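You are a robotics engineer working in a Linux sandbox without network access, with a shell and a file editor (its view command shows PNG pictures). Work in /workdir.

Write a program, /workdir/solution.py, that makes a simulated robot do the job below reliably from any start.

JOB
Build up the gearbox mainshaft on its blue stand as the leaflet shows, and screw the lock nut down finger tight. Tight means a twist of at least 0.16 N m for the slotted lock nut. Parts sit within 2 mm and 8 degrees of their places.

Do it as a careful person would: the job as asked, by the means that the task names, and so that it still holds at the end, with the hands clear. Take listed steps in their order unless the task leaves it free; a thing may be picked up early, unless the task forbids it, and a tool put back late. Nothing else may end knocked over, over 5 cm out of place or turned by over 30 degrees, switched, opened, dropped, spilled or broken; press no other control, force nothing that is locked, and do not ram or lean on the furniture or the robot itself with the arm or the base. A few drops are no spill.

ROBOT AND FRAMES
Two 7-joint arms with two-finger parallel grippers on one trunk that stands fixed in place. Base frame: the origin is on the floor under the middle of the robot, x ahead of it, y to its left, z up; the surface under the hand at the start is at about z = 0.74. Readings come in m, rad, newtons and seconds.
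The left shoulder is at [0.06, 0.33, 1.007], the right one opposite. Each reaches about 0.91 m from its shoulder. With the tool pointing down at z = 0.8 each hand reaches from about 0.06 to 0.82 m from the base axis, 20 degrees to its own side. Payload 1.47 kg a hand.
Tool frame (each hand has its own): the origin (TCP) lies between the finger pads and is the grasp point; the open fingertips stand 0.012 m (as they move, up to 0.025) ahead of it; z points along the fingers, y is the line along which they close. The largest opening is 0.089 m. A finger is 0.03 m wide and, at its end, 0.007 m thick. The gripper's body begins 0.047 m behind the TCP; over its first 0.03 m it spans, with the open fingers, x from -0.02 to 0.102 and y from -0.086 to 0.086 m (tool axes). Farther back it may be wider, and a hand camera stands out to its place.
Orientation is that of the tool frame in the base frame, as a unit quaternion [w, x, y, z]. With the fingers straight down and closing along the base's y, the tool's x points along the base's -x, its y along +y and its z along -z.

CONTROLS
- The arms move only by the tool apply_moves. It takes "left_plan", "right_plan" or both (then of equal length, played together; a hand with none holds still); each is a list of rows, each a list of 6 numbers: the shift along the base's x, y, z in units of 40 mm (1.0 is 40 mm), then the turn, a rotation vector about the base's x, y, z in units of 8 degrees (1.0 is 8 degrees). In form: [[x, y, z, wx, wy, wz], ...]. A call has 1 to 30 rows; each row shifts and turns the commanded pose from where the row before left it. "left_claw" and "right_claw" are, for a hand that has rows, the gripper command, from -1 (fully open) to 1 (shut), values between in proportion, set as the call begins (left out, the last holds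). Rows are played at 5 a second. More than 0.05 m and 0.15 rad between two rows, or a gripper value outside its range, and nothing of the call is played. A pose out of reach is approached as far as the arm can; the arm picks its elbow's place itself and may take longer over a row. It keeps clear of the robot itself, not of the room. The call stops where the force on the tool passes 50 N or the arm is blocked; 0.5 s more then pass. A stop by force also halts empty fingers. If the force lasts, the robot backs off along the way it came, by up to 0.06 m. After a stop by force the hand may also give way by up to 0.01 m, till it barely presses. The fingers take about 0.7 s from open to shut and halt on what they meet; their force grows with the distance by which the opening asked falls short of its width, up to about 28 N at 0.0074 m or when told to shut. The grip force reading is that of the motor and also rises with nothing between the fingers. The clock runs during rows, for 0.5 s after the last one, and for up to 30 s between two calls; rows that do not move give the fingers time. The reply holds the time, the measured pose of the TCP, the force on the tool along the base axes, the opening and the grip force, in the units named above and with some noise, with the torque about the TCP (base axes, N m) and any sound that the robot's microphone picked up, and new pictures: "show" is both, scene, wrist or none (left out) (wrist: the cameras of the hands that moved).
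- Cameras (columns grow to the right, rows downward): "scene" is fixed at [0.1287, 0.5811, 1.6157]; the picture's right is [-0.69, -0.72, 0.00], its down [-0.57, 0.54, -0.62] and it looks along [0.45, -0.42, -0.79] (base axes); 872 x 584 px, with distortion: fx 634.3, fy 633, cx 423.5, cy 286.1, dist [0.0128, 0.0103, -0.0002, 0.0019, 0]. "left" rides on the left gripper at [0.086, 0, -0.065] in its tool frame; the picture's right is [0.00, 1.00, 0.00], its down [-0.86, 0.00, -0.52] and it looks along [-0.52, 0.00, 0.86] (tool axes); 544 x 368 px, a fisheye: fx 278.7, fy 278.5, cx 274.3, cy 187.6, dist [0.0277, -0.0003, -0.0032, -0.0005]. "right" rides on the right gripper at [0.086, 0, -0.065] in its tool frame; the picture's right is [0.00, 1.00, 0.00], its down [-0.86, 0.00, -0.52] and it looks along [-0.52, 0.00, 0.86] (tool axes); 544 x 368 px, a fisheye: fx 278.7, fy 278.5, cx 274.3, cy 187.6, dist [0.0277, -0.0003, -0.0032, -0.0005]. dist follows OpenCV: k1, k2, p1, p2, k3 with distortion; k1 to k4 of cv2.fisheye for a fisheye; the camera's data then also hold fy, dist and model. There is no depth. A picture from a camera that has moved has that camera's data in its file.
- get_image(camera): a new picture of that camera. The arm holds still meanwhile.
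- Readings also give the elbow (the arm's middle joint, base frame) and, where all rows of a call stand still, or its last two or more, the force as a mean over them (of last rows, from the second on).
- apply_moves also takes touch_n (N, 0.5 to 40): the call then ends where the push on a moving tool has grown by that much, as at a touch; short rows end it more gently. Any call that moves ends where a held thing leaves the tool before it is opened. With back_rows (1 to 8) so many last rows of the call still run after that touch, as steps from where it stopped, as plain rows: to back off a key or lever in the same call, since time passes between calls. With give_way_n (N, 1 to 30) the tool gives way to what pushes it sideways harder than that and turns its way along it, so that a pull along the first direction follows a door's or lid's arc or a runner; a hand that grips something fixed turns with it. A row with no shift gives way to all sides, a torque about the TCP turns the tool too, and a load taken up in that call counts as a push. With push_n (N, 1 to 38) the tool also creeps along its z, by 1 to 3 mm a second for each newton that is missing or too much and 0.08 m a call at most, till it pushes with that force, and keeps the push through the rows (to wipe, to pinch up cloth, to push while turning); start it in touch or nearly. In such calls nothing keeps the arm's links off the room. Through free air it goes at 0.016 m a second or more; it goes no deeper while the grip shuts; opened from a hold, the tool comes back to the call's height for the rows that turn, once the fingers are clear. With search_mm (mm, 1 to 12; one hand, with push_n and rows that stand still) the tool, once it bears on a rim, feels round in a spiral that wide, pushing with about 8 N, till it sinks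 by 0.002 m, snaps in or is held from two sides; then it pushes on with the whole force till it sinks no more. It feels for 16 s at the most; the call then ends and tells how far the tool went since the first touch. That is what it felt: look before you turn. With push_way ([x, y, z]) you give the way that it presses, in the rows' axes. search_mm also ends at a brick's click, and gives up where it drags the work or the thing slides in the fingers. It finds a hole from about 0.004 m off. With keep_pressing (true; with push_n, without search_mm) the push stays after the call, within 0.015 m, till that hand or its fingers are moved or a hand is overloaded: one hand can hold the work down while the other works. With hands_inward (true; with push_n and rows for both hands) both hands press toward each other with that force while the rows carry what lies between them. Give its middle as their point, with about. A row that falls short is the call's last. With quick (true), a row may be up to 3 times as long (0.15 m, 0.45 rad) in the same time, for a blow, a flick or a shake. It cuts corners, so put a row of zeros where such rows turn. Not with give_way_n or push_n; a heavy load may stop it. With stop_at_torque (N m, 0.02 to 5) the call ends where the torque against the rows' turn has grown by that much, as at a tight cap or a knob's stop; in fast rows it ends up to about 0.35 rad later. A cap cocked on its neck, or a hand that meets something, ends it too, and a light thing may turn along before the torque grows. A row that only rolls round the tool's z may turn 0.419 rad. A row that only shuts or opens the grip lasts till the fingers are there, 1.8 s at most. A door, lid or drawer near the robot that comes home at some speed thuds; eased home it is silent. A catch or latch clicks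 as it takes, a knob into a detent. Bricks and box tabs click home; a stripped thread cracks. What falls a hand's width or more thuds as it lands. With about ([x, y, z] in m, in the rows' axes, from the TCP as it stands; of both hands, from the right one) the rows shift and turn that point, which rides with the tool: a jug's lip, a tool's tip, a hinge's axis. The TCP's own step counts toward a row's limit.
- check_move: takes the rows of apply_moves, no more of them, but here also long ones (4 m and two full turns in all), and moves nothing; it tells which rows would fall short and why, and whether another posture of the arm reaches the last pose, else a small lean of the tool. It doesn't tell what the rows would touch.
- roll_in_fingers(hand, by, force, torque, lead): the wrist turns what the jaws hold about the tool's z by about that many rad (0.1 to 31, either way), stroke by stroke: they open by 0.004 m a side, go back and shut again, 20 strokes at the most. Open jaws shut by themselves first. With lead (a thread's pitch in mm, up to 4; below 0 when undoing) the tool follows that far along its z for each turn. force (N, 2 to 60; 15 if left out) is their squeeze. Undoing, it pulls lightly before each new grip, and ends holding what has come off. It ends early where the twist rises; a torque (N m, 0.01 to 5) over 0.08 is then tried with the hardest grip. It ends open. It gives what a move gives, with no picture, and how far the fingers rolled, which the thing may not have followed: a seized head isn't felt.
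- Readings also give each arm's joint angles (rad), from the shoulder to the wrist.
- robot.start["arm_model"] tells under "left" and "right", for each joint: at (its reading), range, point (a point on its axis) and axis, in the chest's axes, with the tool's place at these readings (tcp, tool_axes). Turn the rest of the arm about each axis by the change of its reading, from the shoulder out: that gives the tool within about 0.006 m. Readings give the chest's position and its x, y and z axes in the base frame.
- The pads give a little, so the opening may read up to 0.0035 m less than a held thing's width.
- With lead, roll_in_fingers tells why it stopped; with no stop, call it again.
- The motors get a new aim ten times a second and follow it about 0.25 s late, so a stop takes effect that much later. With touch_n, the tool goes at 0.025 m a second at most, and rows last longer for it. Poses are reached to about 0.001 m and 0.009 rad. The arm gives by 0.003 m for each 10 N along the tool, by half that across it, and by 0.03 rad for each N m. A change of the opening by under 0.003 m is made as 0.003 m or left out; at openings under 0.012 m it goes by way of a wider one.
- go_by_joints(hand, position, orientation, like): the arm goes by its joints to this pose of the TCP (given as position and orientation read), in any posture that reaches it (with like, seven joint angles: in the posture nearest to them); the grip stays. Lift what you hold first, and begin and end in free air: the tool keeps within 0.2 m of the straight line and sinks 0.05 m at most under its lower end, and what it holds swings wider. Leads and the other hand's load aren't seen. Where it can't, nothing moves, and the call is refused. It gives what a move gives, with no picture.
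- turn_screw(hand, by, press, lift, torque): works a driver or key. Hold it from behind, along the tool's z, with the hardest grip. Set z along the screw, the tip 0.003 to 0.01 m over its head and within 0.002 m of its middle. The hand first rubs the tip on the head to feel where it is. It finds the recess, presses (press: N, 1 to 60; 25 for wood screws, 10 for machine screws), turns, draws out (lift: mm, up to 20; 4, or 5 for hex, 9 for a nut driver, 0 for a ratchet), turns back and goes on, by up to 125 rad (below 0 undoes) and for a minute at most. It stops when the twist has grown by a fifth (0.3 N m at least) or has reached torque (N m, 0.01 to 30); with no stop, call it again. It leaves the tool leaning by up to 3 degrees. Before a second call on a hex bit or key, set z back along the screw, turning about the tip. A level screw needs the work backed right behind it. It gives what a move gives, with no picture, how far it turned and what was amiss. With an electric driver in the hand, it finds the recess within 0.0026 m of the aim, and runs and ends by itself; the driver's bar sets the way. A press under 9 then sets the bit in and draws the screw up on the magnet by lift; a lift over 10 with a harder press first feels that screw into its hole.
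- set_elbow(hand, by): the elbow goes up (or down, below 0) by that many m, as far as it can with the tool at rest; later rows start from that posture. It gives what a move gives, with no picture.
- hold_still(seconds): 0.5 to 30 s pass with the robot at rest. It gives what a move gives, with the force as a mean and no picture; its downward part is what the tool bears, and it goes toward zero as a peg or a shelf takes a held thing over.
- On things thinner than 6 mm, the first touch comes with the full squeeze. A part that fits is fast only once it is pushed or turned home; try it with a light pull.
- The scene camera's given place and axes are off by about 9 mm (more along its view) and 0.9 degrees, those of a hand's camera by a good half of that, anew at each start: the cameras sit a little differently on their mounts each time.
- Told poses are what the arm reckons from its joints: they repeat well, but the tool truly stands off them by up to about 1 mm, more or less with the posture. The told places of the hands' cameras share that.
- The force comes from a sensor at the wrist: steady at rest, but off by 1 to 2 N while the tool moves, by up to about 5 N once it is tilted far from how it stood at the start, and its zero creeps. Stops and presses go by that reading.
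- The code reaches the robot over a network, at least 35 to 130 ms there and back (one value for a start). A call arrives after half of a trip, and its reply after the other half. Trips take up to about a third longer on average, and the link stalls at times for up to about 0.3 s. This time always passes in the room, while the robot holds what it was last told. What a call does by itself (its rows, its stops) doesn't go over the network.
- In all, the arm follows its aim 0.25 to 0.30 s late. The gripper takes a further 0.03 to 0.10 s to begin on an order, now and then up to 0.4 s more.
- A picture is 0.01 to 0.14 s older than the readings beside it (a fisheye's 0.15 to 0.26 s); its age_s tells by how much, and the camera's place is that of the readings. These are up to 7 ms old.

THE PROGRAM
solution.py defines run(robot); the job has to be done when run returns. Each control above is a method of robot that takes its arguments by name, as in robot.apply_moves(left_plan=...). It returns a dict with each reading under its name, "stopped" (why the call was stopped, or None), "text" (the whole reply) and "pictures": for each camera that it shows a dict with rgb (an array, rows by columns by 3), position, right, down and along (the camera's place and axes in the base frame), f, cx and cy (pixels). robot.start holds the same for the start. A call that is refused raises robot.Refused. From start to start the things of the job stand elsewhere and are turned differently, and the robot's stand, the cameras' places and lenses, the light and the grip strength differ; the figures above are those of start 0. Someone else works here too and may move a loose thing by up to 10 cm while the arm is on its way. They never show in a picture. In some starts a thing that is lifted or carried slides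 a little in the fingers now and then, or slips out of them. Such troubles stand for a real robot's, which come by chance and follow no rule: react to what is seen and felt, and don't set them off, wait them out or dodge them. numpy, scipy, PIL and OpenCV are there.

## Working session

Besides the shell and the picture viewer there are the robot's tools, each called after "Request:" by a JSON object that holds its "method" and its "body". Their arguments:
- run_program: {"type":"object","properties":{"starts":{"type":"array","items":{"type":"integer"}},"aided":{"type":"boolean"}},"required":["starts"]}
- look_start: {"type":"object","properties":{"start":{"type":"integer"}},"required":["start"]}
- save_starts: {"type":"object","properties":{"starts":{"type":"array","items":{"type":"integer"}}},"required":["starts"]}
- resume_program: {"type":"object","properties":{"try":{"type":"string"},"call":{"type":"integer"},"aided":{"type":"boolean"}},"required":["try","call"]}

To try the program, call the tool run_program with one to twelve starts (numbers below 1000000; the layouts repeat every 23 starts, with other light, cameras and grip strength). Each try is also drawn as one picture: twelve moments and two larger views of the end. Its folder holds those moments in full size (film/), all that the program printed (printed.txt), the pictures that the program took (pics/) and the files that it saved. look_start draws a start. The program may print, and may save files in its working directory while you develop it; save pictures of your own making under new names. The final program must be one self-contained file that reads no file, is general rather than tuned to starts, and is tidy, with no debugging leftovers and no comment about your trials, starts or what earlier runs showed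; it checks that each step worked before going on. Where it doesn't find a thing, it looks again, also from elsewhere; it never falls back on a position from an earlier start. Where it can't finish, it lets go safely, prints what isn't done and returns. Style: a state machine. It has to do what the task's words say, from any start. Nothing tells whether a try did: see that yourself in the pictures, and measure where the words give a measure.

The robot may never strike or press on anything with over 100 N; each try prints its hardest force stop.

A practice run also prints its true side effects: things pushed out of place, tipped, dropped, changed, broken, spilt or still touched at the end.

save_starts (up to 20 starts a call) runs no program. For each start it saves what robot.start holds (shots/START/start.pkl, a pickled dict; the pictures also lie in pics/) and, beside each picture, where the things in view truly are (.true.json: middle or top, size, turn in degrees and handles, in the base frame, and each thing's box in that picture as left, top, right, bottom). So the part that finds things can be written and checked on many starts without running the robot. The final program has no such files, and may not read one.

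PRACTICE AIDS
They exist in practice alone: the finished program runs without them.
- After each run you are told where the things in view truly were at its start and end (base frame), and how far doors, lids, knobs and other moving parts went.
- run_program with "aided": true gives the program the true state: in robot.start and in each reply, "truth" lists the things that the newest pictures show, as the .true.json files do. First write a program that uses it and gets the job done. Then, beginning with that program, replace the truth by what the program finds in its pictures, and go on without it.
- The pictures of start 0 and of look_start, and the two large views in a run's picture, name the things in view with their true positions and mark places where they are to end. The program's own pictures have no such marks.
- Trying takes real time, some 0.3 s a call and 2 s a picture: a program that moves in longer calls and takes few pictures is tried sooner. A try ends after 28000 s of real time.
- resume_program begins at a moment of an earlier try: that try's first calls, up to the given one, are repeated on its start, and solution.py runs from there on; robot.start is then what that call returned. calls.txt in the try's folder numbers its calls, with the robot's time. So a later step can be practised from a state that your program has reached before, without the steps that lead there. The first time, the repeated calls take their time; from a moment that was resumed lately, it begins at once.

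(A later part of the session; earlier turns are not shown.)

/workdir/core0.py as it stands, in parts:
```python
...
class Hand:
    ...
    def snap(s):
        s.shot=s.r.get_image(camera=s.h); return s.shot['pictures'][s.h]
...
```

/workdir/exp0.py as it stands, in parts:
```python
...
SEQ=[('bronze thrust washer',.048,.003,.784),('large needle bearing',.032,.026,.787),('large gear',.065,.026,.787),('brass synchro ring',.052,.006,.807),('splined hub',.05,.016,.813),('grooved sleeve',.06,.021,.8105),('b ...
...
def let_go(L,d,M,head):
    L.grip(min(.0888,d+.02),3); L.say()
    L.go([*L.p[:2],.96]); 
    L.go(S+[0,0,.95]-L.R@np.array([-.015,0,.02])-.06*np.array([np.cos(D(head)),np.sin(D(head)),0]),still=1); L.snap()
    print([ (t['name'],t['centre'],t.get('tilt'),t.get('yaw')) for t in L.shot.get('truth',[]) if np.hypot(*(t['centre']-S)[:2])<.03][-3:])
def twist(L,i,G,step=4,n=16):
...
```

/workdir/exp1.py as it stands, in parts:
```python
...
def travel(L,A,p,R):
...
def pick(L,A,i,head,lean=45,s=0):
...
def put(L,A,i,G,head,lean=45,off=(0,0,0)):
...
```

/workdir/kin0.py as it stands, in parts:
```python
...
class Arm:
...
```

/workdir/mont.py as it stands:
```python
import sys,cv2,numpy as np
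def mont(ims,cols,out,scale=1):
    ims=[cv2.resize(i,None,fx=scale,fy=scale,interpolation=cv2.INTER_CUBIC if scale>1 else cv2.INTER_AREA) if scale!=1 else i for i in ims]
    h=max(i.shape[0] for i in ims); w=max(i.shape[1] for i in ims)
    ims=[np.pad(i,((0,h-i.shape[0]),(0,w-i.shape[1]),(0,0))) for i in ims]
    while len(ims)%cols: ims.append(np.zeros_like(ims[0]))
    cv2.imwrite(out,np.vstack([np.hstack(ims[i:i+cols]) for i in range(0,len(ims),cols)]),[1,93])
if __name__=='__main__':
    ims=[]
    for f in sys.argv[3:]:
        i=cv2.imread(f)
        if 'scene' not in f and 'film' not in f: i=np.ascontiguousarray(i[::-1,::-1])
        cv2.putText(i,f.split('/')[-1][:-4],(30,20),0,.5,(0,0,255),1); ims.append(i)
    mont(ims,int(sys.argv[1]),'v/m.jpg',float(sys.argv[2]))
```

Request:
{"method": "resume_program", "body": {"try": "009_start0", "call": 78, "aided": true}}

```text
start 0: the program ran to its end; ended at 215 s after 90 calls; force stops 0; side effects: none; picture: runs/011_start0/film.png
truly, at the start (base frame, m): bronze thrust washer middle [0.569, -0.072, 0.759], turned -88.0 degrees; large needle bearing middle [0.499, -0.073, 0.761], turned 48.0 degrees; large gear middle [0.42, 0.412, 0.753], turned 16.0 degrees; brass synchro ring middle [0.649, 0.021, 0.761], turned -88.0 degrees; splined hub middle [0.68, 0.441, 0.756], turned 151.0 degrees; grooved sleeve middle [0.558, 0.226, 0.75], turned 153.0 degrees; brass synchro ring middle [0.652, -0.069, 0.761], turned -88.0 degrees; small needle bearing middle [0.474, 0.151, 0.752], turned 167.0 degrees; medium gear middle [0.822, 0.471, 0.752], turned 168.0 degrees; black spacer middle [0.565, 0.118, 0.747], turned 68.0 degrees; small gear middle [0.354, 0.231, 0.749], turned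 14.0 degrees; ball bearing middle [0.734, 0.143, 0.746], turned -108.0 degrees; steel washer middle [0.434, -0.078, 0.759], turned -88.0 degrees; slotted lock nut middle [0.712, 0.26, 0.746], turned 101.0 degrees
truly, at the end (base frame, m): large gear middle [0.64, 0.177, 0.8], turned 16.0 degrees; brass synchro ring middle [0.64, 0.177, 0.81], turned -82.0 degrees; splined hub middle [0.64, 0.177, 0.821], turned -179.0 degrees; grooved sleeve middle [0.641, 0.184, 0.833], turned -99.0 degrees; brass synchro ring middle [0.652, -0.069, 0.761], turned -88.0 degrees; small needle bearing middle [0.474, 0.151, 0.752], turned 167.0 degrees; medium gear middle [0.822, 0.471, 0.752], turned 168.0 degrees; black spacer middle [0.565, 0.118, 0.747], turned 68.0 degrees; small gear middle [0.354, 0.231, 0.749], turned 14.0 degrees; ball bearing middle [0.734, 0.143, 0.746], turned -108.0 degrees; steel washer middle [0.434, -0.078, 0.759], turned -88.0 degrees; slotted lock nut middle [0.712, 0.26, 0.746], turned 101.0 degrees; parts board middle [0.635, 0.377, 0.751], turned -90.0 degrees; parts board middle [0.542, -0.028, 0.751], turned -88.0 degrees; leaflet middle [0.93, 0.116, 0.873], turned -89.0 degrees
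 [ 0.3 -1.1  0.5] [0.18 0.07 0.08]
  ! stopped in row 3 (left hand): the force on the tool changed by as much as w []
  head -38.1 foot [0.6398 0.1767 0.8328] [ 0.1 -1.1  0.6] [0.18 0.07 0.09]
  ! stopped in row 4 (left hand): the force on the tool changed by as much as w []
  head -34.3 foot [0.6404 0.1783 0.8328] [ 0.6 -1.3  0.2] [0.16 0.04 0.1 ]
  ! stopped in row 4 (left hand): the force on the tool changed by as much as w []
  head -30.0 foot [0.6403 0.1768 0.8327] [ 0.2 -1.4  0.2] [0.16 0.03 0.12]
  ! stopped in row 3 (left hand): the force on the tool changed by as much as w []
  head -26.1 foot [0.6399 0.1775 0.8326] [ 0.4 -1.   0.5] [0.12 0.05 0.08]
  ! stopped in row 3 (left hand): the force on the tool changed by as much as w []
  head -22.0 foot [0.6398 0.1782 0.8327] [ 0.1 -1.1  0.3] [0.15 0.05 0.1 ]
  ! stopped in row 3 (left hand): the force on the tool changed by as much as w []
  head -18.0 foot [0.6395 0.1776 0.8325] [-0.2 -1.   0.3] [0.14 0.04 0.11]
  ! stopped in row 4 (left hand): the force on the tool changed by as much as w []
  head -14.0 foot [0.6406 0.1765 0.8324] [-0.1 -0.9  0.8] [0.12 0.07 0.1 ]
  ! stopped in row 3 (left hand): the force on the tool changed by as much as w []
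  head -10.2 foot [0.6396 0.1776 0.8322] [-0.1 -0.9  0.7] [0.13 0.04 0.12]
  ! stopped in row 3 (left hand): the force on the tool changed by as much as w []
  head -6.1 foot [0.6404 0.1777 0.8321] [ 0.4 -1.1  0.3] [0.14 0.03 0.14]
l 212.7 [0.635  0.183  0.8668]  F [ 0.3 -1.   0. ] T [0.15 0.04 0.12] w 0.0804 
[('brass synchro ring', [0.64, 0.177, 0.81], 0, -82.0), ('splined hub', [0.64, 0.177, 0.821], 0, -179.0), ('grooved sleeve', [0.641, 0.184, 0.833], 26, -99.0)]
t: 214.8
left_position: [0.6164, 0.2338, 0.9759]
left_orientation: [0.021, 0.921, -0.049, 0.386]
left_contact_force: [0.1, -0.7, 0.2]
left_torque: [0.11, 0.03, 0.07]
left_width: 0.0804
left_grip_force: 0.1
left_joint angles: [0.216, 0.169, 0.065, 1.885, 2.723, -0.326, -2.627]
left_elbow: [0.1581, 0.305, 1.287]
right_position: [0.2512, -0.4993, 1.1198]
right_orientation: [0.0, 0.499, 0.867, -0.001]
right_contact_force: [0.1, -0.3, -0.2]
right_torque: [0.03, 0.01, -0.01]
right_width: 0.0888
right_grip_force: 0.0
right_joint angles: [0.497, -1.037, -0.567, 2.166, -0.51, 1.894, -2.089]
right_elbow: [-0.1281, -0.4641, 1.194]
left joints allow a turn about the tool's z of: [1.222, -5.934]
chest position: [-0.0001, 0.0001, 1.007]
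chest axes: [[1.0, 0.0001, 0.0], [-0.0001, 1.0, 0.0], [0.0, 0.0, 1.0]]
```

```bash
cd /workdir; head -45 runs/011_start0/printed.txt | cut -c1-220; ls runs/011_start0/pics/*.png; python3 mont.py 3 1 runs/011_start0/pics/*left.png
```

```text
dict_keys(['stopped', 'text', 't', 'left_position', 'left_orientation', 'left_contact_force', 'left_torque', 'left_width', 'left_grip_force', 'left_joint angles', 'left_elbow', 'right_position', 'right_orientation', 'rig
== splined hub
 trav dt 1.8 dq 0.86 qerr 0.005 minz 0.999 err [ 0.3 -0.2  0.3] [ 0.  -0.1 -0.1] None
l 116.7 [0.6779 0.4454 0.7777] err [ 0.6 -0.2  0.1] [-0.1  0.1  0.4] F [ 0.2 -1.1  0.2] T [0.19 0.03 0.05] w 0.0665 
l 118.2 [0.6777 0.4453 0.7776]  F [-0.1 -1.3  0.5] T [0.23 0.06 0.04] w 0.0499 
 trav dt 2.1 dq 0.5 qerr 0.028 minz 1.0 err [-0.1  1.3  0.4] [-0.1  0.   0.1] None
l 126.2 [0.6386 0.1821 0.9502] err [ 0.1 -0.   0.1] [-0.1  0.   0.1] F [ 0.3 -1.3 -1.5] T [0.22 0.04 0.02] w 0.0499 
  ! stopped in row 16 (left hand): the force on the tool changed by as much as  []
l 130.0 [0.6385 0.1818 0.8807] err [ 0.  -0.3 39.1] [-0.1  0.   0.1] F [ 0.6 -1.8 -1.7] T [ 0.22 -0.01  0.05] w 0.0499 
   foot [0.64   0.1771 0.8515] seat 0.813
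  ! stopped in row 11 (left hand): the force on the tool changed by as much as  []
  head -66.2 foot [0.64   0.1773 0.8289] [ 0.  -2.4  1. ] [ 0.16  0.11 -0.01]
  ! stopped in row 3 (left hand): the force on the tool changed by as much as w []
  head -62.1 foot [0.64   0.1772 0.8289] [ 0.8 -3.8 -0.7] [0.1  0.04 0.02]
  ! stopped in row 3 (left hand): the force on the tool changed by as much as w []
  head -58.3 foot [0.6401 0.1772 0.8288] [ 0.8 -3.9  0.6] [0.14 0.05 0.02]
  ! stopped in row 3 (left hand): the force on the tool changed by as much as w []
  head -54.2 foot [0.6404 0.1771 0.8291] [ 1.2 -4.4 -0.1] [0.09 0.02 0.05]
  ! stopped in row 3 (left hand): the force on the tool changed by as much as w []
  head -50.1 foot [0.6404 0.1771 0.829 ] [ 0.9 -4.3  0.5] [0.19 0.08 0.06]
  ! stopped in row 3 (left hand): the force on the tool changed by as much as w []
  head -46.1 foot [0.6402 0.1772 0.8285] [ 3.1 -5.3 -0.1] [0.12 0.02 0.08]
  ! stopped in row 3 (left hand): the force on the tool changed by as much as w []
  head -42.1 foot [0.6401 0.1773 0.8278] [ 0.7 -2.9  1.2] [0.28 0.11 0.11]
  ! stopped in row 4 (left hand): the force on the tool changed by as much as w []
  head -38.2 foot [0.6402 0.1772 0.8271] [ 0.3 -1.3  0.1] [0.18 0.05 0.1 ]
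  ! stopped in row 4 (left hand): the force on the tool changed by as much as w []
  head -34.2 foot [0.6404 0.177  0.8266] [ 0.5 -1.7  0.3] [0.14 0.05 0.1 ]
  head -30.0 foot [0.6403 0.1772 0.8137] [ 3.2 -3.9  0.3] [0.15 0.06 0.09]
l 155.2 [0.6361 0.1799 0.8436]  F [ 0.1 -1.   0.3] T [0.17 0.04 0.09] w 0.0703 
[('large gear', [0.64, 0.177, 0.8], 0, 16.0), ('brass synchro ring', [0.64, 0.177, 0.81], 0, -82.0), ('splined hub', [0.64, 0.177, 0.821], 0, -179.0)]
== grooved sleeve
 trav dt 2.2 dq 1.29 qerr 0.038 minz 0.993 err [ 0.1  0.5 -0.6] [-0.1 -0.2 -0. ] None
l 164.1 [0.56   0.2283 0.772 ] err [ 0.6 -1.5  3.7] [-0.3 -0.2 -0.5] F [-1.9 -2.1  5.9] T [ 0.07 -0.22 -0.1 ] w 0.0764 
l 165.6 [0.5636 0.2299 0.7748]  F [ 1.2 -0.7 10.6] T [ 0.05 -0.22 -0.08] w 0.0592 
 trav dt 1.4 dq 0.6 qerr 0.061 minz 1.0 err [-0.1  0.1  1. ] [ 0.1 -0.  -0.1] None
l 172.3 [0.6417 0.1841 0.9562] err [-0.5 -0.1  1. ] [ 0.1  0.1 -0.2] F [ 0.3 -1.  -1.1] T [0.2  0.04 0.  ] w 0.0592 
  ! stopped in row 20 (left hand): the force on the tool changed by as much as  []
l 177.0 [0.6427 0.184  0.8679] err [ 0.5 -0.2 23.7] [-0.3  0.  -0.3] F [ 0.  -1.  -0.4] T [0.22 0.03 0.03] w 0.0592 
   foot [0.6398 0.1774 0.833 ] seat 0.8105
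  ! stopped in row 4 (left hand): the force on the tool changed by as much as w []
  head -66.1 foot [0.6398 0.1769 0.8333] [ 0.  -1.4  0. ] [0.17 0.04 0.04]
  ! stopped in row 4 (left hand): the force on the tool changed by as much as w []
  head -62.2 foot [0.6406 0.1776 0.8331] [ 0.3 -0.8 -0.1] [0.16 0.04 0.02]
  ! stopped in row 4 (left hand): the force on the tool changed by as much as w []
runs/011_start0/pics/096_left.png
runs/011_start0/pics/100_left.png
runs/011_start0/pics/110_left.png
runs/011_start0/pics/113_left.png
runs/011_start0/pics/141_left.png
runs/011_start0/pics/145_left.png
runs/011_start0/pics/154_left.png
runs/011_start0/pics/158_left.png
runs/011_start0/pics/197_left.png
```

View /workdir/v/m.jpg

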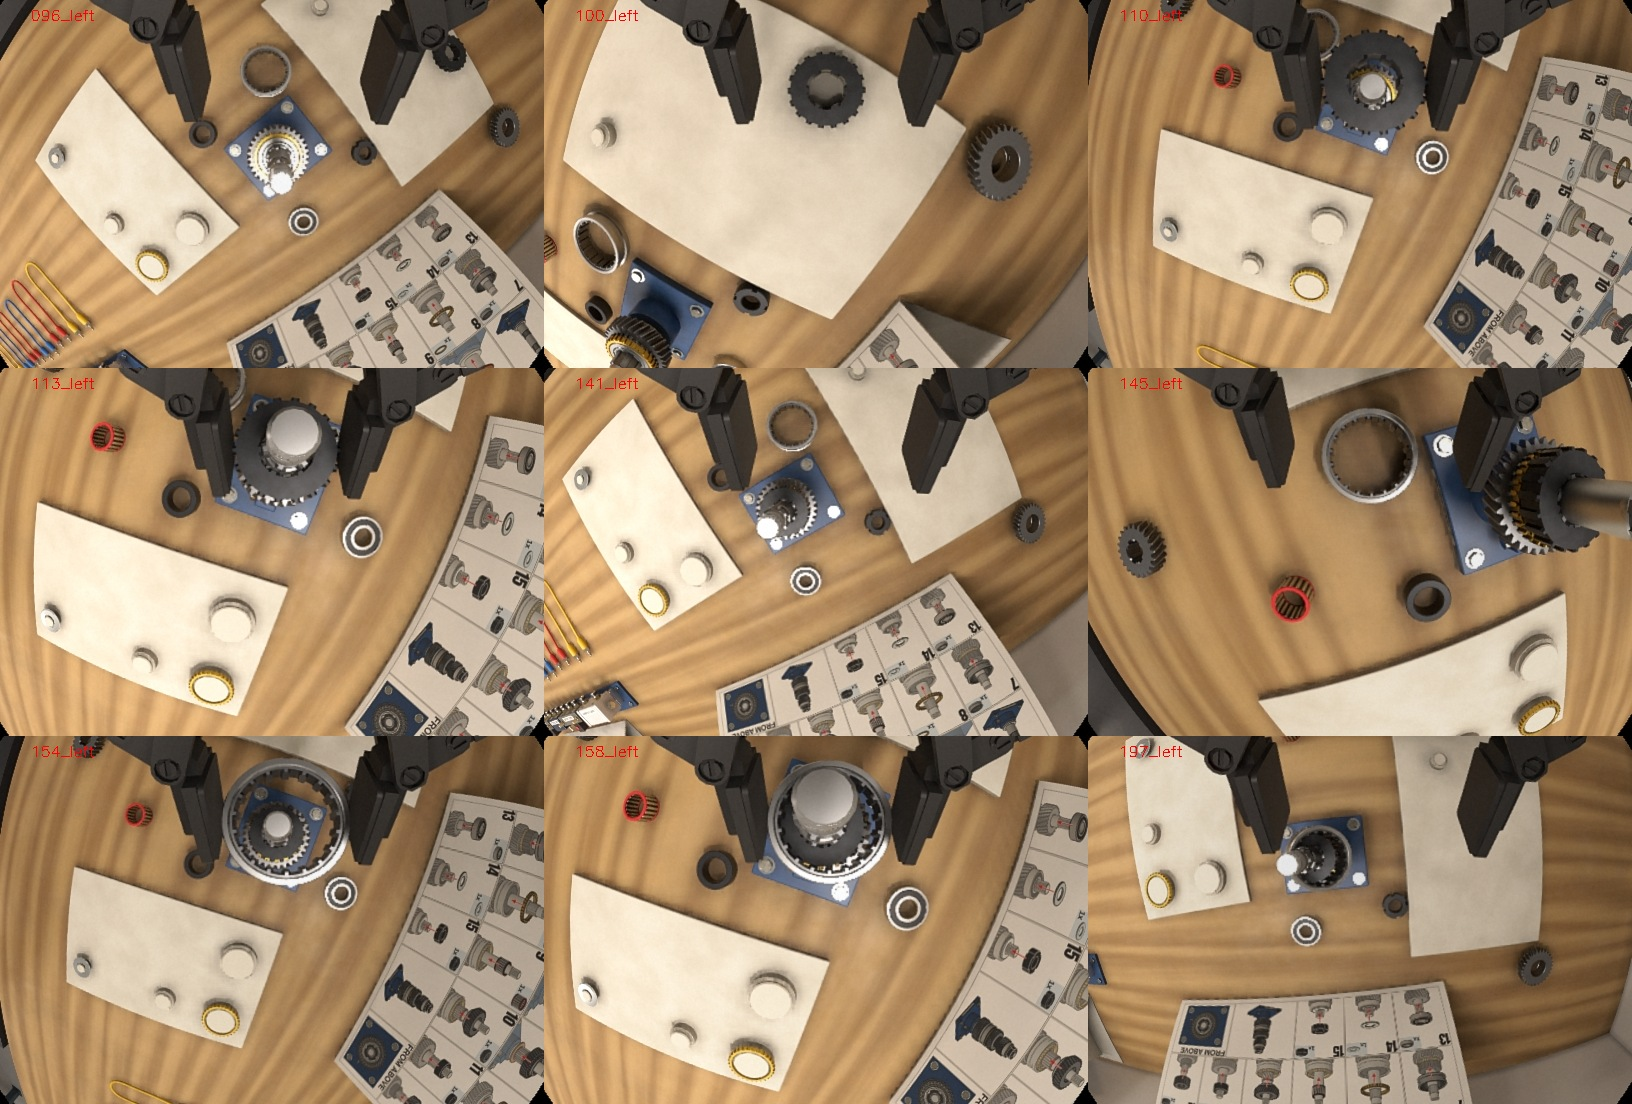

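```bash
cd /workdir; grep -n get_image runs/011_start0/calls.txt | tail -9
cat > solution.py <<'E'
import sys
sys.path.insert(0,'/workdir')
from exp1 import *
def run(robot):
    L=Hand(robot,'left'); A=Arm(robot.start,'left')
    for i,head in ((5,-35),):
        print('==',SEQ[i][0])
        G=pick(L,A,i,head); put(L,A,i,G,-100)
        if i in (4,5,10): twist(L,i,G,step=2.5,n=12)
        let_go(L,SEQ[i][1],L.R,-70)
E
grep -c . runs/011_start0/calls.txt; sed -n 118,126p runs/011_start0/calls.txt
```

```text
78:78 111.1 s get_image
82:82 115.3 s get_image
90:90 126.2 s get_image
93:93 131.2 s get_image
117:117 157.7 s get_image
121:121 162.9 s get_image
129:129 172.3 s get_image
132:132 178.3 s get_image
168:168 214.9 s get_image
168
118 159.0 s apply_moves
119 161.2 s go_by_joints
120 162.8 s apply_moves
121 162.9 s get_image
122 164.1 s apply_moves
123 165.6 s apply_moves
124 166.6 s apply_moves
125 168.2 s apply_moves
126 169.6 s go_by_joints
```

Request:
{"method": "resume_program", "body": {"try": "011_start0", "call": 117, "aided": true}}

```text
start 0: the program ran to its end; ended at 182 s after 19 calls; force stops 0; side effects: none; picture: runs/012_start0/film.png
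truly, at the start (base frame, m): bronze thrust washer middle [0.569, -0.072, 0.759], turned -88.0 degrees; large needle bearing middle [0.499, -0.073, 0.761], turned 48.0 degrees; large gear middle [0.42, 0.412, 0.753], turned 16.0 degrees; brass synchro ring middle [0.649, 0.021, 0.761], turned -88.0 degrees; splined hub middle [0.68, 0.441, 0.756], turned 151.0 degrees; grooved sleeve middle [0.558, 0.226, 0.75], turned 153.0 degrees; brass synchro ring middle [0.652, -0.069, 0.761], turned -88.0 degrees; small needle bearing middle [0.474, 0.151, 0.752], turned 167.0 degrees; medium gear middle [0.822, 0.471, 0.752], turned 168.0 degrees; black spacer middle [0.565, 0.118, 0.747], turned 68.0 degrees; small gear middle [0.354, 0.231, 0.749], turned 14.0 degrees; ball bearing middle [0.734, 0.143, 0.746], turned -108.0 degrees; steel washer middle [0.434, -0.078, 0.759], turned -88.0 degrees; slotted lock nut middle [0.712, 0.26, 0.746], turned 101.0 degrees
truly, at the end (base frame, m): large gear middle [0.64, 0.177, 0.8], turned 16.0 degrees; splined hub middle [0.64, 0.177, 0.821], turned 178.0 degrees; grooved sleeve middle [0.64, 0.177, 0.821], turned 88.0 degrees; brass synchro ring middle [0.652, -0.069, 0.761], turned -88.0 degrees; small needle bearing middle [0.474, 0.151, 0.752], turned 167.0 degrees; medium gear middle [0.822, 0.471, 0.752], turned 168.0 degrees; black spacer middle [0.565, 0.118, 0.747], turned 68.0 degrees; small gear middle [0.354, 0.231, 0.749], turned 14.0 degrees; ball bearing middle [0.734, 0.143, 0.746], turned -108.0 degrees; steel washer middle [0.434, -0.078, 0.759], turned -88.0 degrees; slotted lock nut middle [0.712, 0.26, 0.746], turned 101.0 degrees; parts board middle [0.635, 0.377, 0.751], turned -90.0 degrees; parts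 board middle [0.542, -0.028, 0.751], turned -88.0 degrees; leaflet middle [0.93, 0.116, 0.873], turned -89.0 degrees
== grooved sleeve
 trav dt 1.5 dq 0.68 qerr 0.051 minz 1.0 err [-0.3  0.4 -0.2] [-0.   0.   0.1] None
l 163.3 [0.5548 0.2289 0.7687] err [0.1 0.6 0.4] [-0.   0.   0.1] F [ 0.2 -1.1  0.4] T [0.2  0.05 0.09] w 0.0764 
l 164.7 [0.5546 0.2289 0.7687]  F [ 0.2 -1.2  0.2] T [0.21 0.02 0.09] w 0.06 
 trav dt 2.0 dq 1.04 qerr 0.023 minz 0.999 err [-0.2  0.2 -0.5] [ 0.2  0.3 -0.1] None
l 171.7 [0.6415 0.1816 0.9496] err [ 0.2 -0.2  0.4] [-0.1 -0.3  0. ] F [ 0.1 -1.  -1.1] T [ 0.19 -0.01 -0.03] w 0.06 
l 176.9 [0.6411 0.1814 0.8393] err [-0.2 -0.4  1.1] [0.2 0.  0.1] F [-0.5 -0.8 -0.4] T [ 0.18  0.01 -0.03] w 0.06 
   foot [0.6398 0.1772 0.8106] seat 0.8105
l 179.6 [0.6411 0.1814 0.8393]  F [ 0.1 -1.1  0.2] T [ 0.2   0.   -0.04] w 0.0804 
[('brass synchro ring', [0.64, 0.177, 0.81], 0, -82.0), ('splined hub', [0.64, 0.177, 0.821], 0, 178.0), ('grooved sleeve', [0.64, 0.177, 0.821], 0, 88.0)]
```

```bash
cd /workdir; grep -v '^  !' runs/012_start0/printed.txt | head -28| cut -c1-220; python3 mont.py 2 1.5 $(ls runs/012_start0/pics/*left.png | tail -4)
```

```text
== grooved sleeve
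 trav dt 1.5 dq 0.68 qerr 0.051 minz 1.0 err [-0.3  0.4 -0.2] [-0.   0.   0.1] None
l 163.3 [0.5548 0.2289 0.7687] err [0.1 0.6 0.4] [-0.   0.   0.1] F [ 0.2 -1.1  0.4] T [0.2  0.05 0.09] w 0.0764 
l 164.7 [0.5546 0.2289 0.7687]  F [ 0.2 -1.2  0.2] T [0.21 0.02 0.09] w 0.06 
 trav dt 2.0 dq 1.04 qerr 0.023 minz 0.999 err [-0.2  0.2 -0.5] [ 0.2  0.3 -0.1] None
l 171.7 [0.6415 0.1816 0.9496] err [ 0.2 -0.2  0.4] [-0.1 -0.3  0. ] F [ 0.1 -1.  -1.1] T [ 0.19 -0.01 -0.03] w 0.06 
l 176.9 [0.6411 0.1814 0.8393] err [-0.2 -0.4  1.1] [0.2 0.  0.1] F [-0.5 -0.8 -0.4] T [ 0.18  0.01 -0.03] w 0.06 
   foot [0.6398 0.1772 0.8106] seat 0.8105
l 179.6 [0.6411 0.1814 0.8393]  F [ 0.1 -1.1  0.2] T [ 0.2   0.   -0.04] w 0.0804 
[('brass synchro ring', [0.64, 0.177, 0.81], 0, -82.0), ('splined hub', [0.64, 0.177, 0.821], 0, 178.0), ('grooved sleeve', [0.64, 0.177, 0.821], 0, 88.0)]
```

View /workdir/v/m.jpg

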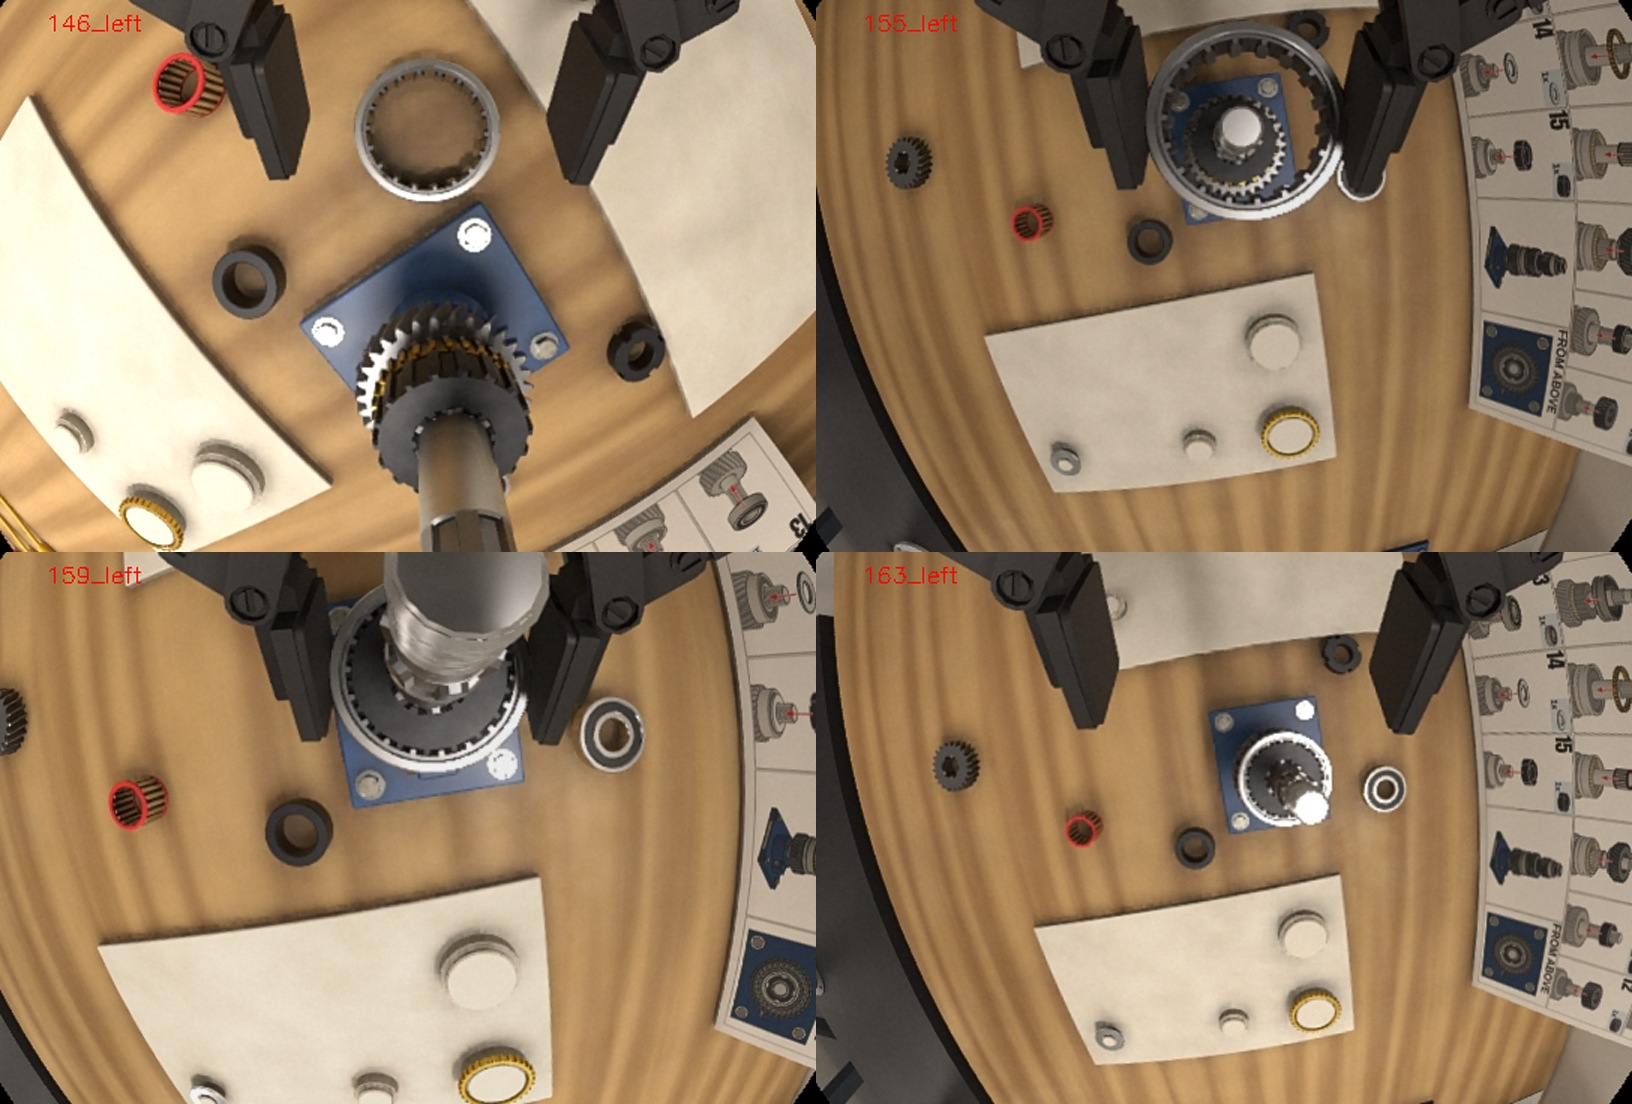

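```bash
cd /workdir; tail -1 runs/012_start0/calls.txt
cat > solution.py <<'E'
import sys
sys.path.insert(0,'/workdir')
from exp1 import *
def run(robot):
    L=Hand(robot,'left'); A=Arm(robot.start,'left')
    for i,head in ((6,-60),(7,-90),(8,30),(9,-10),(10,-110)):
        print('==',SEQ[i][0])
        G=pick(L,A,i,head); put(L,A,i,G,-100)
        if i in (4,5,10): twist(L,i,G,step=4,n=16)
        let_go(L,SEQ[i][1],L.R,-70)
E
```

```text
136 182.0 s get_image
```

Request:
{"method": "resume_program", "body": {"try": "012_start0", "call": 136, "aided": true}}

```text
start 0: the program ran to its end; ended at 348 s after 127 calls; force stops 0; side effects: none; picture: runs/013_start0/film.png
truly, at the start (base frame, m): bronze thrust washer middle [0.569, -0.072, 0.759], turned -88.0 degrees; large needle bearing middle [0.499, -0.073, 0.761], turned 48.0 degrees; large gear middle [0.42, 0.412, 0.753], turned 16.0 degrees; brass synchro ring middle [0.649, 0.021, 0.761], turned -88.0 degrees; splined hub middle [0.68, 0.441, 0.756], turned 151.0 degrees; grooved sleeve middle [0.558, 0.226, 0.75], turned 153.0 degrees; brass synchro ring middle [0.652, -0.069, 0.761], turned -88.0 degrees; small needle bearing middle [0.474, 0.151, 0.752], turned 167.0 degrees; medium gear middle [0.822, 0.471, 0.752], turned 168.0 degrees; black spacer middle [0.565, 0.118, 0.747], turned 68.0 degrees; small gear middle [0.354, 0.231, 0.749], turned 14.0 degrees; ball bearing middle [0.734, 0.143, 0.746], turned -108.0 degrees; steel washer middle [0.434, -0.078, 0.759], turned -88.0 degrees; slotted lock nut middle [0.712, 0.26, 0.746], turned 101.0 degrees
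truly, at the end (base frame, m): large gear middle [0.64, 0.177, 0.8], turned 16.0 degrees; grooved sleeve middle [0.64, 0.177, 0.821], turned 88.0 degrees; brass synchro ring middle [0.64, 0.178, 0.832], turned -129.0 degrees; medium gear middle [0.64, 0.178, 0.841], turned 43.0 degrees; small gear middle [0.64, 0.177, 0.877], turned 62.0 degrees; ball bearing middle [0.734, 0.143, 0.746], turned -108.0 degrees; steel washer middle [0.434, -0.078, 0.759], turned -88.0 degrees; slotted lock nut middle [0.712, 0.26, 0.746], turned 101.0 degrees; parts board middle [0.635, 0.377, 0.751], turned -90.0 degrees; parts board middle [0.542, -0.028, 0.751], turned -88.0 degrees; leaflet middle [0.93, 0.116, 0.873], turned -89.0 degrees
he tool changed by as much as w []
  head -91.9 foot [0.6399 0.1773 0.8865] [-3.4 -2.3  0. ] [ 0.14  0.   -0.01]
  ! stopped in row 3 (left hand): the force on the tool changed by as much as w []
  head -87.9 foot [0.6398 0.1771 0.8863] [-3.1 -2.7  0.3] [ 0.15  0.03 -0.04]
  ! stopped in row 3 (left hand): the force on the tool changed by as much as w []
  head -84.2 foot [0.6397 0.177  0.8862] [-3.8 -2.7  0.9] [ 0.11  0.06 -0.04]
  ! stopped in row 3 (left hand): the force on the tool changed by as much as w []
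  head -80.0 foot [0.6396 0.1771 0.8861] [-0.8 -1.7  0.1] [0.14 0.01 0.02]
  ! stopped in row 4 (left hand): the force on the tool changed by as much as w []
  head -75.7 foot [0.6403 0.1768 0.8852] [-2.9 -2.6 -0.6] [0.16 0.07 0.01]
  ! stopped in row 4 (left hand): the force on the tool changed by as much as w []
  head -72.0 foot [0.64   0.1767 0.885 ] [-0.9 -3.8 -0.5] [0.15 0.02 0.03]
  ! stopped in row 4 (left hand): the force on the tool changed by as much as w []
  head -68.2 foot [0.64   0.1768 0.8841] [-0.3 -3.6 -0.9] [0.12 0.02 0.03]
  ! stopped in row 6 (left hand): the force on the tool changed by as much as w []
  head -64.3 foot [0.6399 0.1767 0.8754] [-0.3 -2.2 -2.1] [ 0.17 -0.02  0.05]
  ! stopped in row 4 (left hand): the force on the tool changed by as much as w []
  head -60.7 foot [0.6398 0.1765 0.8765] [ 0.  -2.6 -1.1] [ 0.09  0.   -0.15]
  ! stopped in row 3 (left hand): the force on the tool changed by as much as w []
  head -56.1 foot [0.6389 0.1778 0.8763] [-2.4 -3.3 -0.4] [ 0.17  0.06 -0.01]
  ! stopped in row 3 (left hand): the force on the tool changed by as much as w []
  head -52.2 foot [0.6387 0.1779 0.8763] [-5.1 -1.3  0.9] [ 0.18  0.04 -0.26]
  ! stopped in row 4 (left hand): the force on the tool changed by as much as w []
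  head -47.6 foot [0.639  0.1781 0.8713] [-0.8 -2.3 -1.6] [0.18 0.03 0.04]
  ! stopped in row 2 (left hand): the force on the tool changed by as much as w []
  head -43.8 foot [0.638  0.1786 0.8714] [-2.1 -0.2 -1.9] [ 0.15  0.06 -0.05]
  ! stopped in row 2 (left hand): the force on the tool changed by as much as w []
  head -40.4 foot [0.6388 0.1773 0.8712] [-0.6 -1.3 -1.3] [0.17 0.04 0.05]
  head -36.7 foot [0.6396 0.1765 0.8711] [-3.9 -1.8  0.4] [ 0.16  0.02 -0.59]
l 345.3 [0.6346 0.1813 0.9005]  F [ 0.1 -1.1  0. ] T [0.18 0.   0.08] w 0.0668 
[('small needle bearing', [0.64, 0.177, 0.841], 0, 157.0), ('medium gear', [0.64, 0.178, 0.841], 0, 43.0), ('small gear', [0.64, 0.177, 0.877], 0, 62.0)]
```

```bash
cd /workdir; grep -v '^  !' runs/013_start0/printed.txt | grep -v trav| head -68| cut -c1-220; tail -1 runs/013_start0/calls.txt
```

```text
== brass synchro ring
l 188.1 [ 0.6497 -0.065   0.7783] err [ 0.3 -0.4  1. ] [-0.1 -0.   0.1] F [ 0.4 -1.2  0.2] T [0.21 0.04 0.03] w 0.0684 
l 189.5 [ 0.6496 -0.0649  0.7784]  F [ 0.2 -1.5  0.3] T [0.24 0.04 0.06] w 0.0516 
l 196.7 [0.6411 0.1825 0.9412] err [0.3 0.3 0.3] [-0.5 -0.1 -0.2] F [ 0.  -1.1 -0.1] T [ 0.19 -0.01 -0.02] w 0.0512 
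l 201.2 [0.6411 0.1822 0.8584] err [ 0.3  0.  10. ] [-0.1  0.1 -0.1] F [-0.1 -0.9  0.5] T [ 0.18 -0.04  0.  ] w 0.0512 
   foot [0.6402 0.1775 0.838 ] seat 0.829
l 203.8 [0.6411 0.1822 0.8584]  F [ 0.  -1.   0.1] T [ 0.19 -0.01 -0.02] w 0.0725 
[('splined hub', [0.64, 0.177, 0.821], 0, 178.0), ('grooved sleeve', [0.64, 0.177, 0.821], 0, 88.0), ('brass synchro ring', [0.64, 0.177, 0.832], 0, -128.0)]
== small needle bearing
l 212.1 [0.4738 0.1586 0.7713] err [-0.2  0.7  0.2] [-0.3  0.   0.1] F [ 0.  -0.9  0.2] T [ 0.18 -0.01  0.  ] w 0.0444 
l 213.5 [0.4735 0.1583 0.7711]  F [ 0.  -0.7  0.1] T [ 0.16  0.01 -0.01] w 0.0271 
l 220.3 [0.6408 0.1843 0.9519] err [ 0.1 -0.4  0.3] [ 0.3 -0.1 -0.3] F [ 0.2 -1.1 -0.4] T [ 0.17  0.   -0.04] w 0.0268 
l 224.5 [0.6412 0.184  0.875 ] err [ 0.5 -0.7 15.9] [-0.1 -0.   0.2] F [ 0.6 -1.8  0.4] T [ 0.18 -0.02 -0.01] w 0.0268 
   foot [0.6405 0.1767 0.8439] seat 0.829
l 227.5 [0.6411 0.1847 0.8755]  F [-0.1 -0.9  0.1] T [ 0.17 -0.02 -0.01] w 0.048 
[('grooved sleeve', [0.64, 0.177, 0.821], 0, 88.0), ('brass synchro ring', [0.64, 0.177, 0.832], 0, -128.0), ('small needle bearing', [0.64, 0.177, 0.841], 0, 159.0)]
== medium gear
l 237.6 [0.8186 0.4702 0.7689] err [0.3 1.3 0.5] [ 0.2  0.3 -0. ] F [ 0.1 -0.3  0.1] T [0.05 0.03 0.05] w 0.0751 
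l 239.0 [0.8186 0.4697 0.7689]  F [ 0.3 -0.8  0.4] T [0.1 0.1 0.1] w 0.0583 
l 250.2 [0.6415 0.1807 0.9491] err [ 0.2 -0.3 -0.3] [-0.2  0.1 -0.2] F [-0.1 -0.7 -2.4] T [ 0.17 -0.02 -0.01] w 0.058 
l 254.7 [0.6415 0.1805 0.8588] err [ 0.2 -0.5  1.9] [ 0.1  0.3 -0.2] F [-2.1 -1.3  1.4] T [ 0.15 -0.04 -0.03] w 0.058 
   foot [0.64   0.1772 0.8299] seat 0.829
l 257.7 [0.6414 0.1807 0.8588]  F [ 0.  -0.8  0.1] T [ 0.14 -0.01 -0.01] w 0.0796 
[('brass synchro ring', [0.64, 0.178, 0.832], 0, -129.0), ('small needle bearing', [0.64, 0.177, 0.841], 0, 157.0), ('medium gear', [0.64, 0.178, 0.841], 0, 43.0)]
== black spacer
l 270.4 [0.5587 0.1188 0.7712] err [ 0.2 -0.4  0.4] [ 0.1  0.2 -0.3] F [ 0.2 -1.   0.1] T [0.14 0.04 0.11] w 0.0504 
l 271.9 [0.5588 0.1191 0.7712]  F [-0.2 -1.1  0.2] T [0.15 0.03 0.12] w 0.0331 
l 281.9 [0.6407 0.1834 0.9511] err [-0.4 -0.4 -0.6] [ 0.1 -0.   0.2] F [-0.1 -0.7 -0.4] T [ 0.16 -0.04  0.  ] w 0.0331 
l 285.3 [0.6413 0.1838 0.8844] err [0.2 0.  1.2] [-0.2  0.1 -0.2] F [-0.3 -0.6  2.8] T [ 0.15 -0.01  0.  ] w 0.0331 
   foot [0.6401 0.1774 0.8532] seat 0.853
l 287.9 [0.6409 0.1842 0.8826]  F [ 0.  -0.9  0. ] T [ 0.16 -0.01 -0.02] w 0.0536 
[('small needle bearing', [0.64, 0.177, 0.841], 0, 157.0), ('medium gear', [0.64, 0.178, 0.841], 0, 43.0), ('black spacer', [0.64, 0.177, 0.86], 0, -22.0)]
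== small gear
l 297.5 [0.3568 0.2371 0.7692] err [ 0.9  0.8 -0.7] [ 0.2 -0.1  0.4] F [-0.1 -0.9  0.2] T [ 0.18 -0.03 -0.03] w 0.0628 
l 298.9 [0.3568 0.2371 0.7693]  F [-0.2 -1.   0. ] T [ 0.15 -0.02 -0.01] w 0.0468 
l 307.5 [0.6412 0.1843 0.9499] err [-0.6  0.2  0.1] [-0.1 -0.4  0. ] F [ 0.2 -1.  -1.6] T [ 0.19  0.   -0.05] w 0.0468 
l 310.0 [0.6417 0.1837 0.9157] err [-0.1 -0.4 19.4] [-0.1  0.2 -0. ] F [-2.5 -1.9  0.7] T [ 0.16 -0.01 -0.03] w 0.0468 
   foot [0.6397 0.1771 0.8864] seat 0.868
  head -96.0 foot [0.6399 0.1769 0.8864] [-2.8 -2.2 -0.1] [ 0.17 -0.01 -0.01]
  head -91.9 foot [0.6399 0.1773 0.8865] [-3.4 -2.3  0. ] [ 0.14  0.   -0.01]
  head -87.9 foot [0.6398 0.1771 0.8863] [-3.1 -2.7  0.3] [ 0.15  0.03 -0.04]
  head -84.2 foot [0.6397 0.177  0.8862] [-3.8 -2.7  0.9] [ 0.11  0.06 -0.04]
  head -80.0 foot [0.6396 0.1771 0.8861] [-0.8 -1.7  0.1] [0.14 0.01 0.02]
  head -75.7 foot [0.6403 0.1768 0.8852] [-2.9 -2.6 -0.6] [0.16 0.07 0.01]
  head -72.0 foot [0.64   0.1767 0.885 ] [-0.9 -3.8 -0.5] [0.15 0.02 0.03]
  head -68.2 foot [0.64   0.1768 0.8841] [-0.3 -3.6 -0.9] [0.12 0.02 0.03]
  head -64.3 foot [0.6399 0.1767 0.8754] [-0.3 -2.2 -2.1] [ 0.17 -0.02  0.05]
  head -60.7 foot [0.6398 0.1765 0.8765] [ 0.  -2.6 -1.1] [ 0.09  0.   -0.15]
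  head -56.1 foot [0.6389 0.1778 0.8763] [-2.4 -3.3 -0.4] [ 0.17  0.06 -0.01]
  head -52.2 foot [0.6387 0.1779 0.8763] [-5.1 -1.3  0.9] [ 0.18  0.04 -0.26]
  head -47.6 foot [0.639  0.1781 0.8713] [-0.8 -2.3 -1.6] [0.18 0.03 0.04]
  head -43.8 foot [0.638  0.1786 0.8714] [-2.1 -0.2 -1.9] [ 0.15  0.06 -0.05]
  head -40.4 foot [0.6388 0.1773 0.8712] [-0.6 -1.3 -1.3] [0.17 0.04 0.05]
  head -36.7 foot [0.6396 0.1765 0.8711] [-3.9 -1.8  0.4] [ 0.16  0.02 -0.59]
l 345.3 [0.6346 0.1813 0.9005]  F [ 0.1 -1.1  0. ] T [0.18 0.   0.08] w 0.0668 
[('small needle bearing', [0.64, 0.177, 0.841], 0, 157.0), ('medium gear', [0.64, 0.178, 0.841], 0, 43.0), ('small gear', [0.64, 0.177, 0.877], 0, 62.0)]
263 347.8 s get_image
```

```bash
cd /workdir; 
cat > solution.py <<'E'
import sys
sys.path.insert(0,'/workdir')
from exp1 import *
def run(robot):
    L=Hand(robot,'left'); A=Arm(robot.start,'left')
    for i,head in ((11,70),(12,-90)):
        print('==',SEQ[i][0])
        G=pick(L,A,i,head); put(L,A,i,G,-100)
        let_go(L,SEQ[i][1],L.R,-70)
    L.go([*L.p[:2],1.0])
    M=aim(D(-100),D(90-31))
    travel(L,A,[.64,.25,1.0],aim(D(-100),D(60))); L.go([.64,.24,.90],aim(D(-100),D(90)));L.snap()
    L.go([.64,.24,1.0],aim(D(-100),D(45)))
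    i=13
    G=pick(L,A,i,-150,lean=0); print('G',G); put(L,A,i,G,-100,lean=0)
E
```

```text
(no output)
```

Request:
{"method": "resume_program", "body": {"try": "013_start0", "call": 263, "aided": true}}

```text
start 0: the program ran to its end; ended at 410 s after 56 calls; force stops 3, the hardest at 72 N; side effects: none; picture: runs/014_start0/film.png
truly, at the start (base frame, m): bronze thrust washer middle [0.569, -0.072, 0.759], turned -88.0 degrees; large needle bearing middle [0.499, -0.073, 0.761], turned 48.0 degrees; large gear middle [0.42, 0.412, 0.753], turned 16.0 degrees; brass synchro ring middle [0.649, 0.021, 0.761], turned -88.0 degrees; splined hub middle [0.68, 0.441, 0.756], turned 151.0 degrees; grooved sleeve middle [0.558, 0.226, 0.75], turned 153.0 degrees; brass synchro ring middle [0.652, -0.069, 0.761], turned -88.0 degrees; small needle bearing middle [0.474, 0.151, 0.752], turned 167.0 degrees; medium gear middle [0.822, 0.471, 0.752], turned 168.0 degrees; black spacer middle [0.565, 0.118, 0.747], turned 68.0 degrees; small gear middle [0.354, 0.231, 0.749], turned 14.0 degrees; ball bearing middle [0.734, 0.143, 0.746], turned -108.0 degrees; steel washer middle [0.434, -0.078, 0.759], turned -88.0 degrees; slotted lock nut middle [0.712, 0.26, 0.746], turned 101.0 degrees
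truly, at the end (base frame, m): large gear middle [0.64, 0.177, 0.8], turned 16.0 degrees; splined hub middle [0.64, 0.177, 0.821], turned 179.0 degrees; grooved sleeve middle [0.64, 0.177, 0.821], turned 89.0 degrees; brass synchro ring middle [0.445, 0.724, 0.743], turned -160.0 degrees; medium gear middle [0.64, 0.177, 0.841], turned 45.0 degrees; black spacer middle [0.64, 0.177, 0.86], turned -23.0 degrees; small gear middle [0.365, 0.289, 0.749], turned 13.0 degrees; ball bearing middle [0.734, 0.143, 0.746], turned -108.0 degrees; steel washer middle [0.64, 0.178, 0.898], turned -98.0 degrees; slotted lock nut middle [0.712, 0.26, 0.746], turned 101.0 degrees; parts board middle [0.635, 0.377, 0.751], turned -90.0 degrees; parts board middle [0.542, -0.028, 0.751], turned -88.0 degrees; leaflet middle [0.93, 0.116, 0.873], turned -89.0 degrees
4 -34.9] F [-1.3 -0.2  2.7] T [ 0.04  0.12 -0.01] w 0.0559 
l 348.3 [0.6948 0.1842 0.8958]  F [-0.9  0.   2.6] T [ 0.05  0.12 -0.01] w 0.0 
  ! stopped in row 3 (left hand): the force on the tool passed its limit at 59  []
  ! None ['row 4 (row 4: the arm is stretched; short by 0.005 m and 0.017 rad)']
no IK [0.6963 0.1768 1.136 ]
l 357.5 [0.6966 0.1769 1.0769] err [0.3 0.1 0.4] [-0.  -0.  -0.1] F [ 0.2 -0.8  0.1] T [ 0.16  0.   -0.05] w 0.0 
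l 359.8 [0.6964 0.1768 1.0404] err [ 0.1 -0.  -0.6] [ 0.  -0.   0.4] F [ 0.  -1.2  0.1] T [ 0.2  -0.03 -0.03] w 0.0 
   foot [0.64   0.1772 0.8852] seat 0.886
l 362.6 [0.6962 0.1768 1.0412]  F [ 0.1 -0.9  0.1] T [ 0.17 -0.01 -0.05] w 0.06 
[('small needle bearing', [0.64, 0.177, 0.841], 0, 157.0), ('medium gear', [0.639, 0.177, 0.841], 0, 45.0), ('black spacer', [0.64, 0.177, 0.86], 0, -25.0)]
== steel washer
 trav dt 1.8 dq 0.88 qerr 0.038 minz 1.0 err [ 0.3 -0.1  0.1] [-0.2  0.1  0.1] None
l 370.9 [ 0.4335 -0.0719  0.7797] err [-0.5 -0.6  0.8] [ 0.2 -0.1 -0.1] F [ 0.1 -1.1  0.2] T [ 0.2  -0.02 -0.02] w 0.048 
l 372.4 [ 0.4333 -0.0718  0.7798]  F [ 0.  -0.9  0.4] T [ 0.18 -0.02 -0.02] w 0.0316 
 trav dt 2.4 dq 0.78 qerr 0.024 minz 1.0 err [-0.1 -1.1  0.2] [ 0.1 -0.1  0. ] None
l 380.3 [0.6403 0.1852 0.9427] err [-0.1  1.4  0.4] [-0.   0.1 -0. ] F [ 0.1 -0.7 -0.1] T [ 0.13 -0.01 -0.04] w 0.0316 
l 381.9 [0.6414 0.1835 0.9188] err [ 1.  -0.3  0. ] [ 0.   0.1 -0.1] F [ 1.2 -1.1  1.7] T [ 0.11 -0.07 -0.01] w 0.0316 
   foot [0.6409 0.1772 0.897 ] seat 0.898
l 384.6 [0.6402 0.1836 0.918 ]  F [ 0.2 -0.8  0. ] T [ 0.14  0.   -0.05] w 0.0516 
[('medium gear', [0.639, 0.177, 0.841], 0, 45.0), ('black spacer', [0.64, 0.177, 0.86], 0, -25.0), ('steel washer', [0.64, 0.178, 0.898], 2, -98.0)]
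 trav dt 1.0 dq 0.2 qerr 0.068 minz 0.999 err [ 0.4 -0.5 -0.3] [-0.1  0.2 -0.1] None
 trav dt 1.8 dq 0.96 qerr 0.007 minz 0.981 err [ 0.2  0.1 -0.4] [ 0.1  0.1 -0.2] None
l 398.8 [0.7137 0.2573 0.7833] err [ 1.7 -2.7 15.8] [-2.6  1.  -0.9] F [-5.6  1.2 21.6] T [-1.23  1.33 -0.41] w 0.0475 
l 400.4 [0.7136 0.2571 0.7829]  F [-5.1 -0.1 20.5] T [-1.05  1.23 -0.32] w 0.0 
G [-0.0017  0.0045  0.0428]
 trav dt 1.8 dq 0.92 qerr 0.012 minz 0.994 err [-0.7 -0.5 -0.5] [-0.1 -0.2  0.2] None
l 407.0 [0.6439 0.1745 0.9634] err [-0.3 -0.5  0.1] [0.1 0.1 0.2] F [ 0.2  0.1 -0.4] T [ 0.    0.01 -0.01] w 0.0 
l 408.6 [0.6443 0.1755 0.9418] err [0.1 0.5 0. ] [0.2 0.1 0.2] F [ 0.3 -0.1 -0.1] T [ 0.04  0.03 -0.01] w 0.0 
   foot [0.6402 0.178  0.8996] seat 0.9
```

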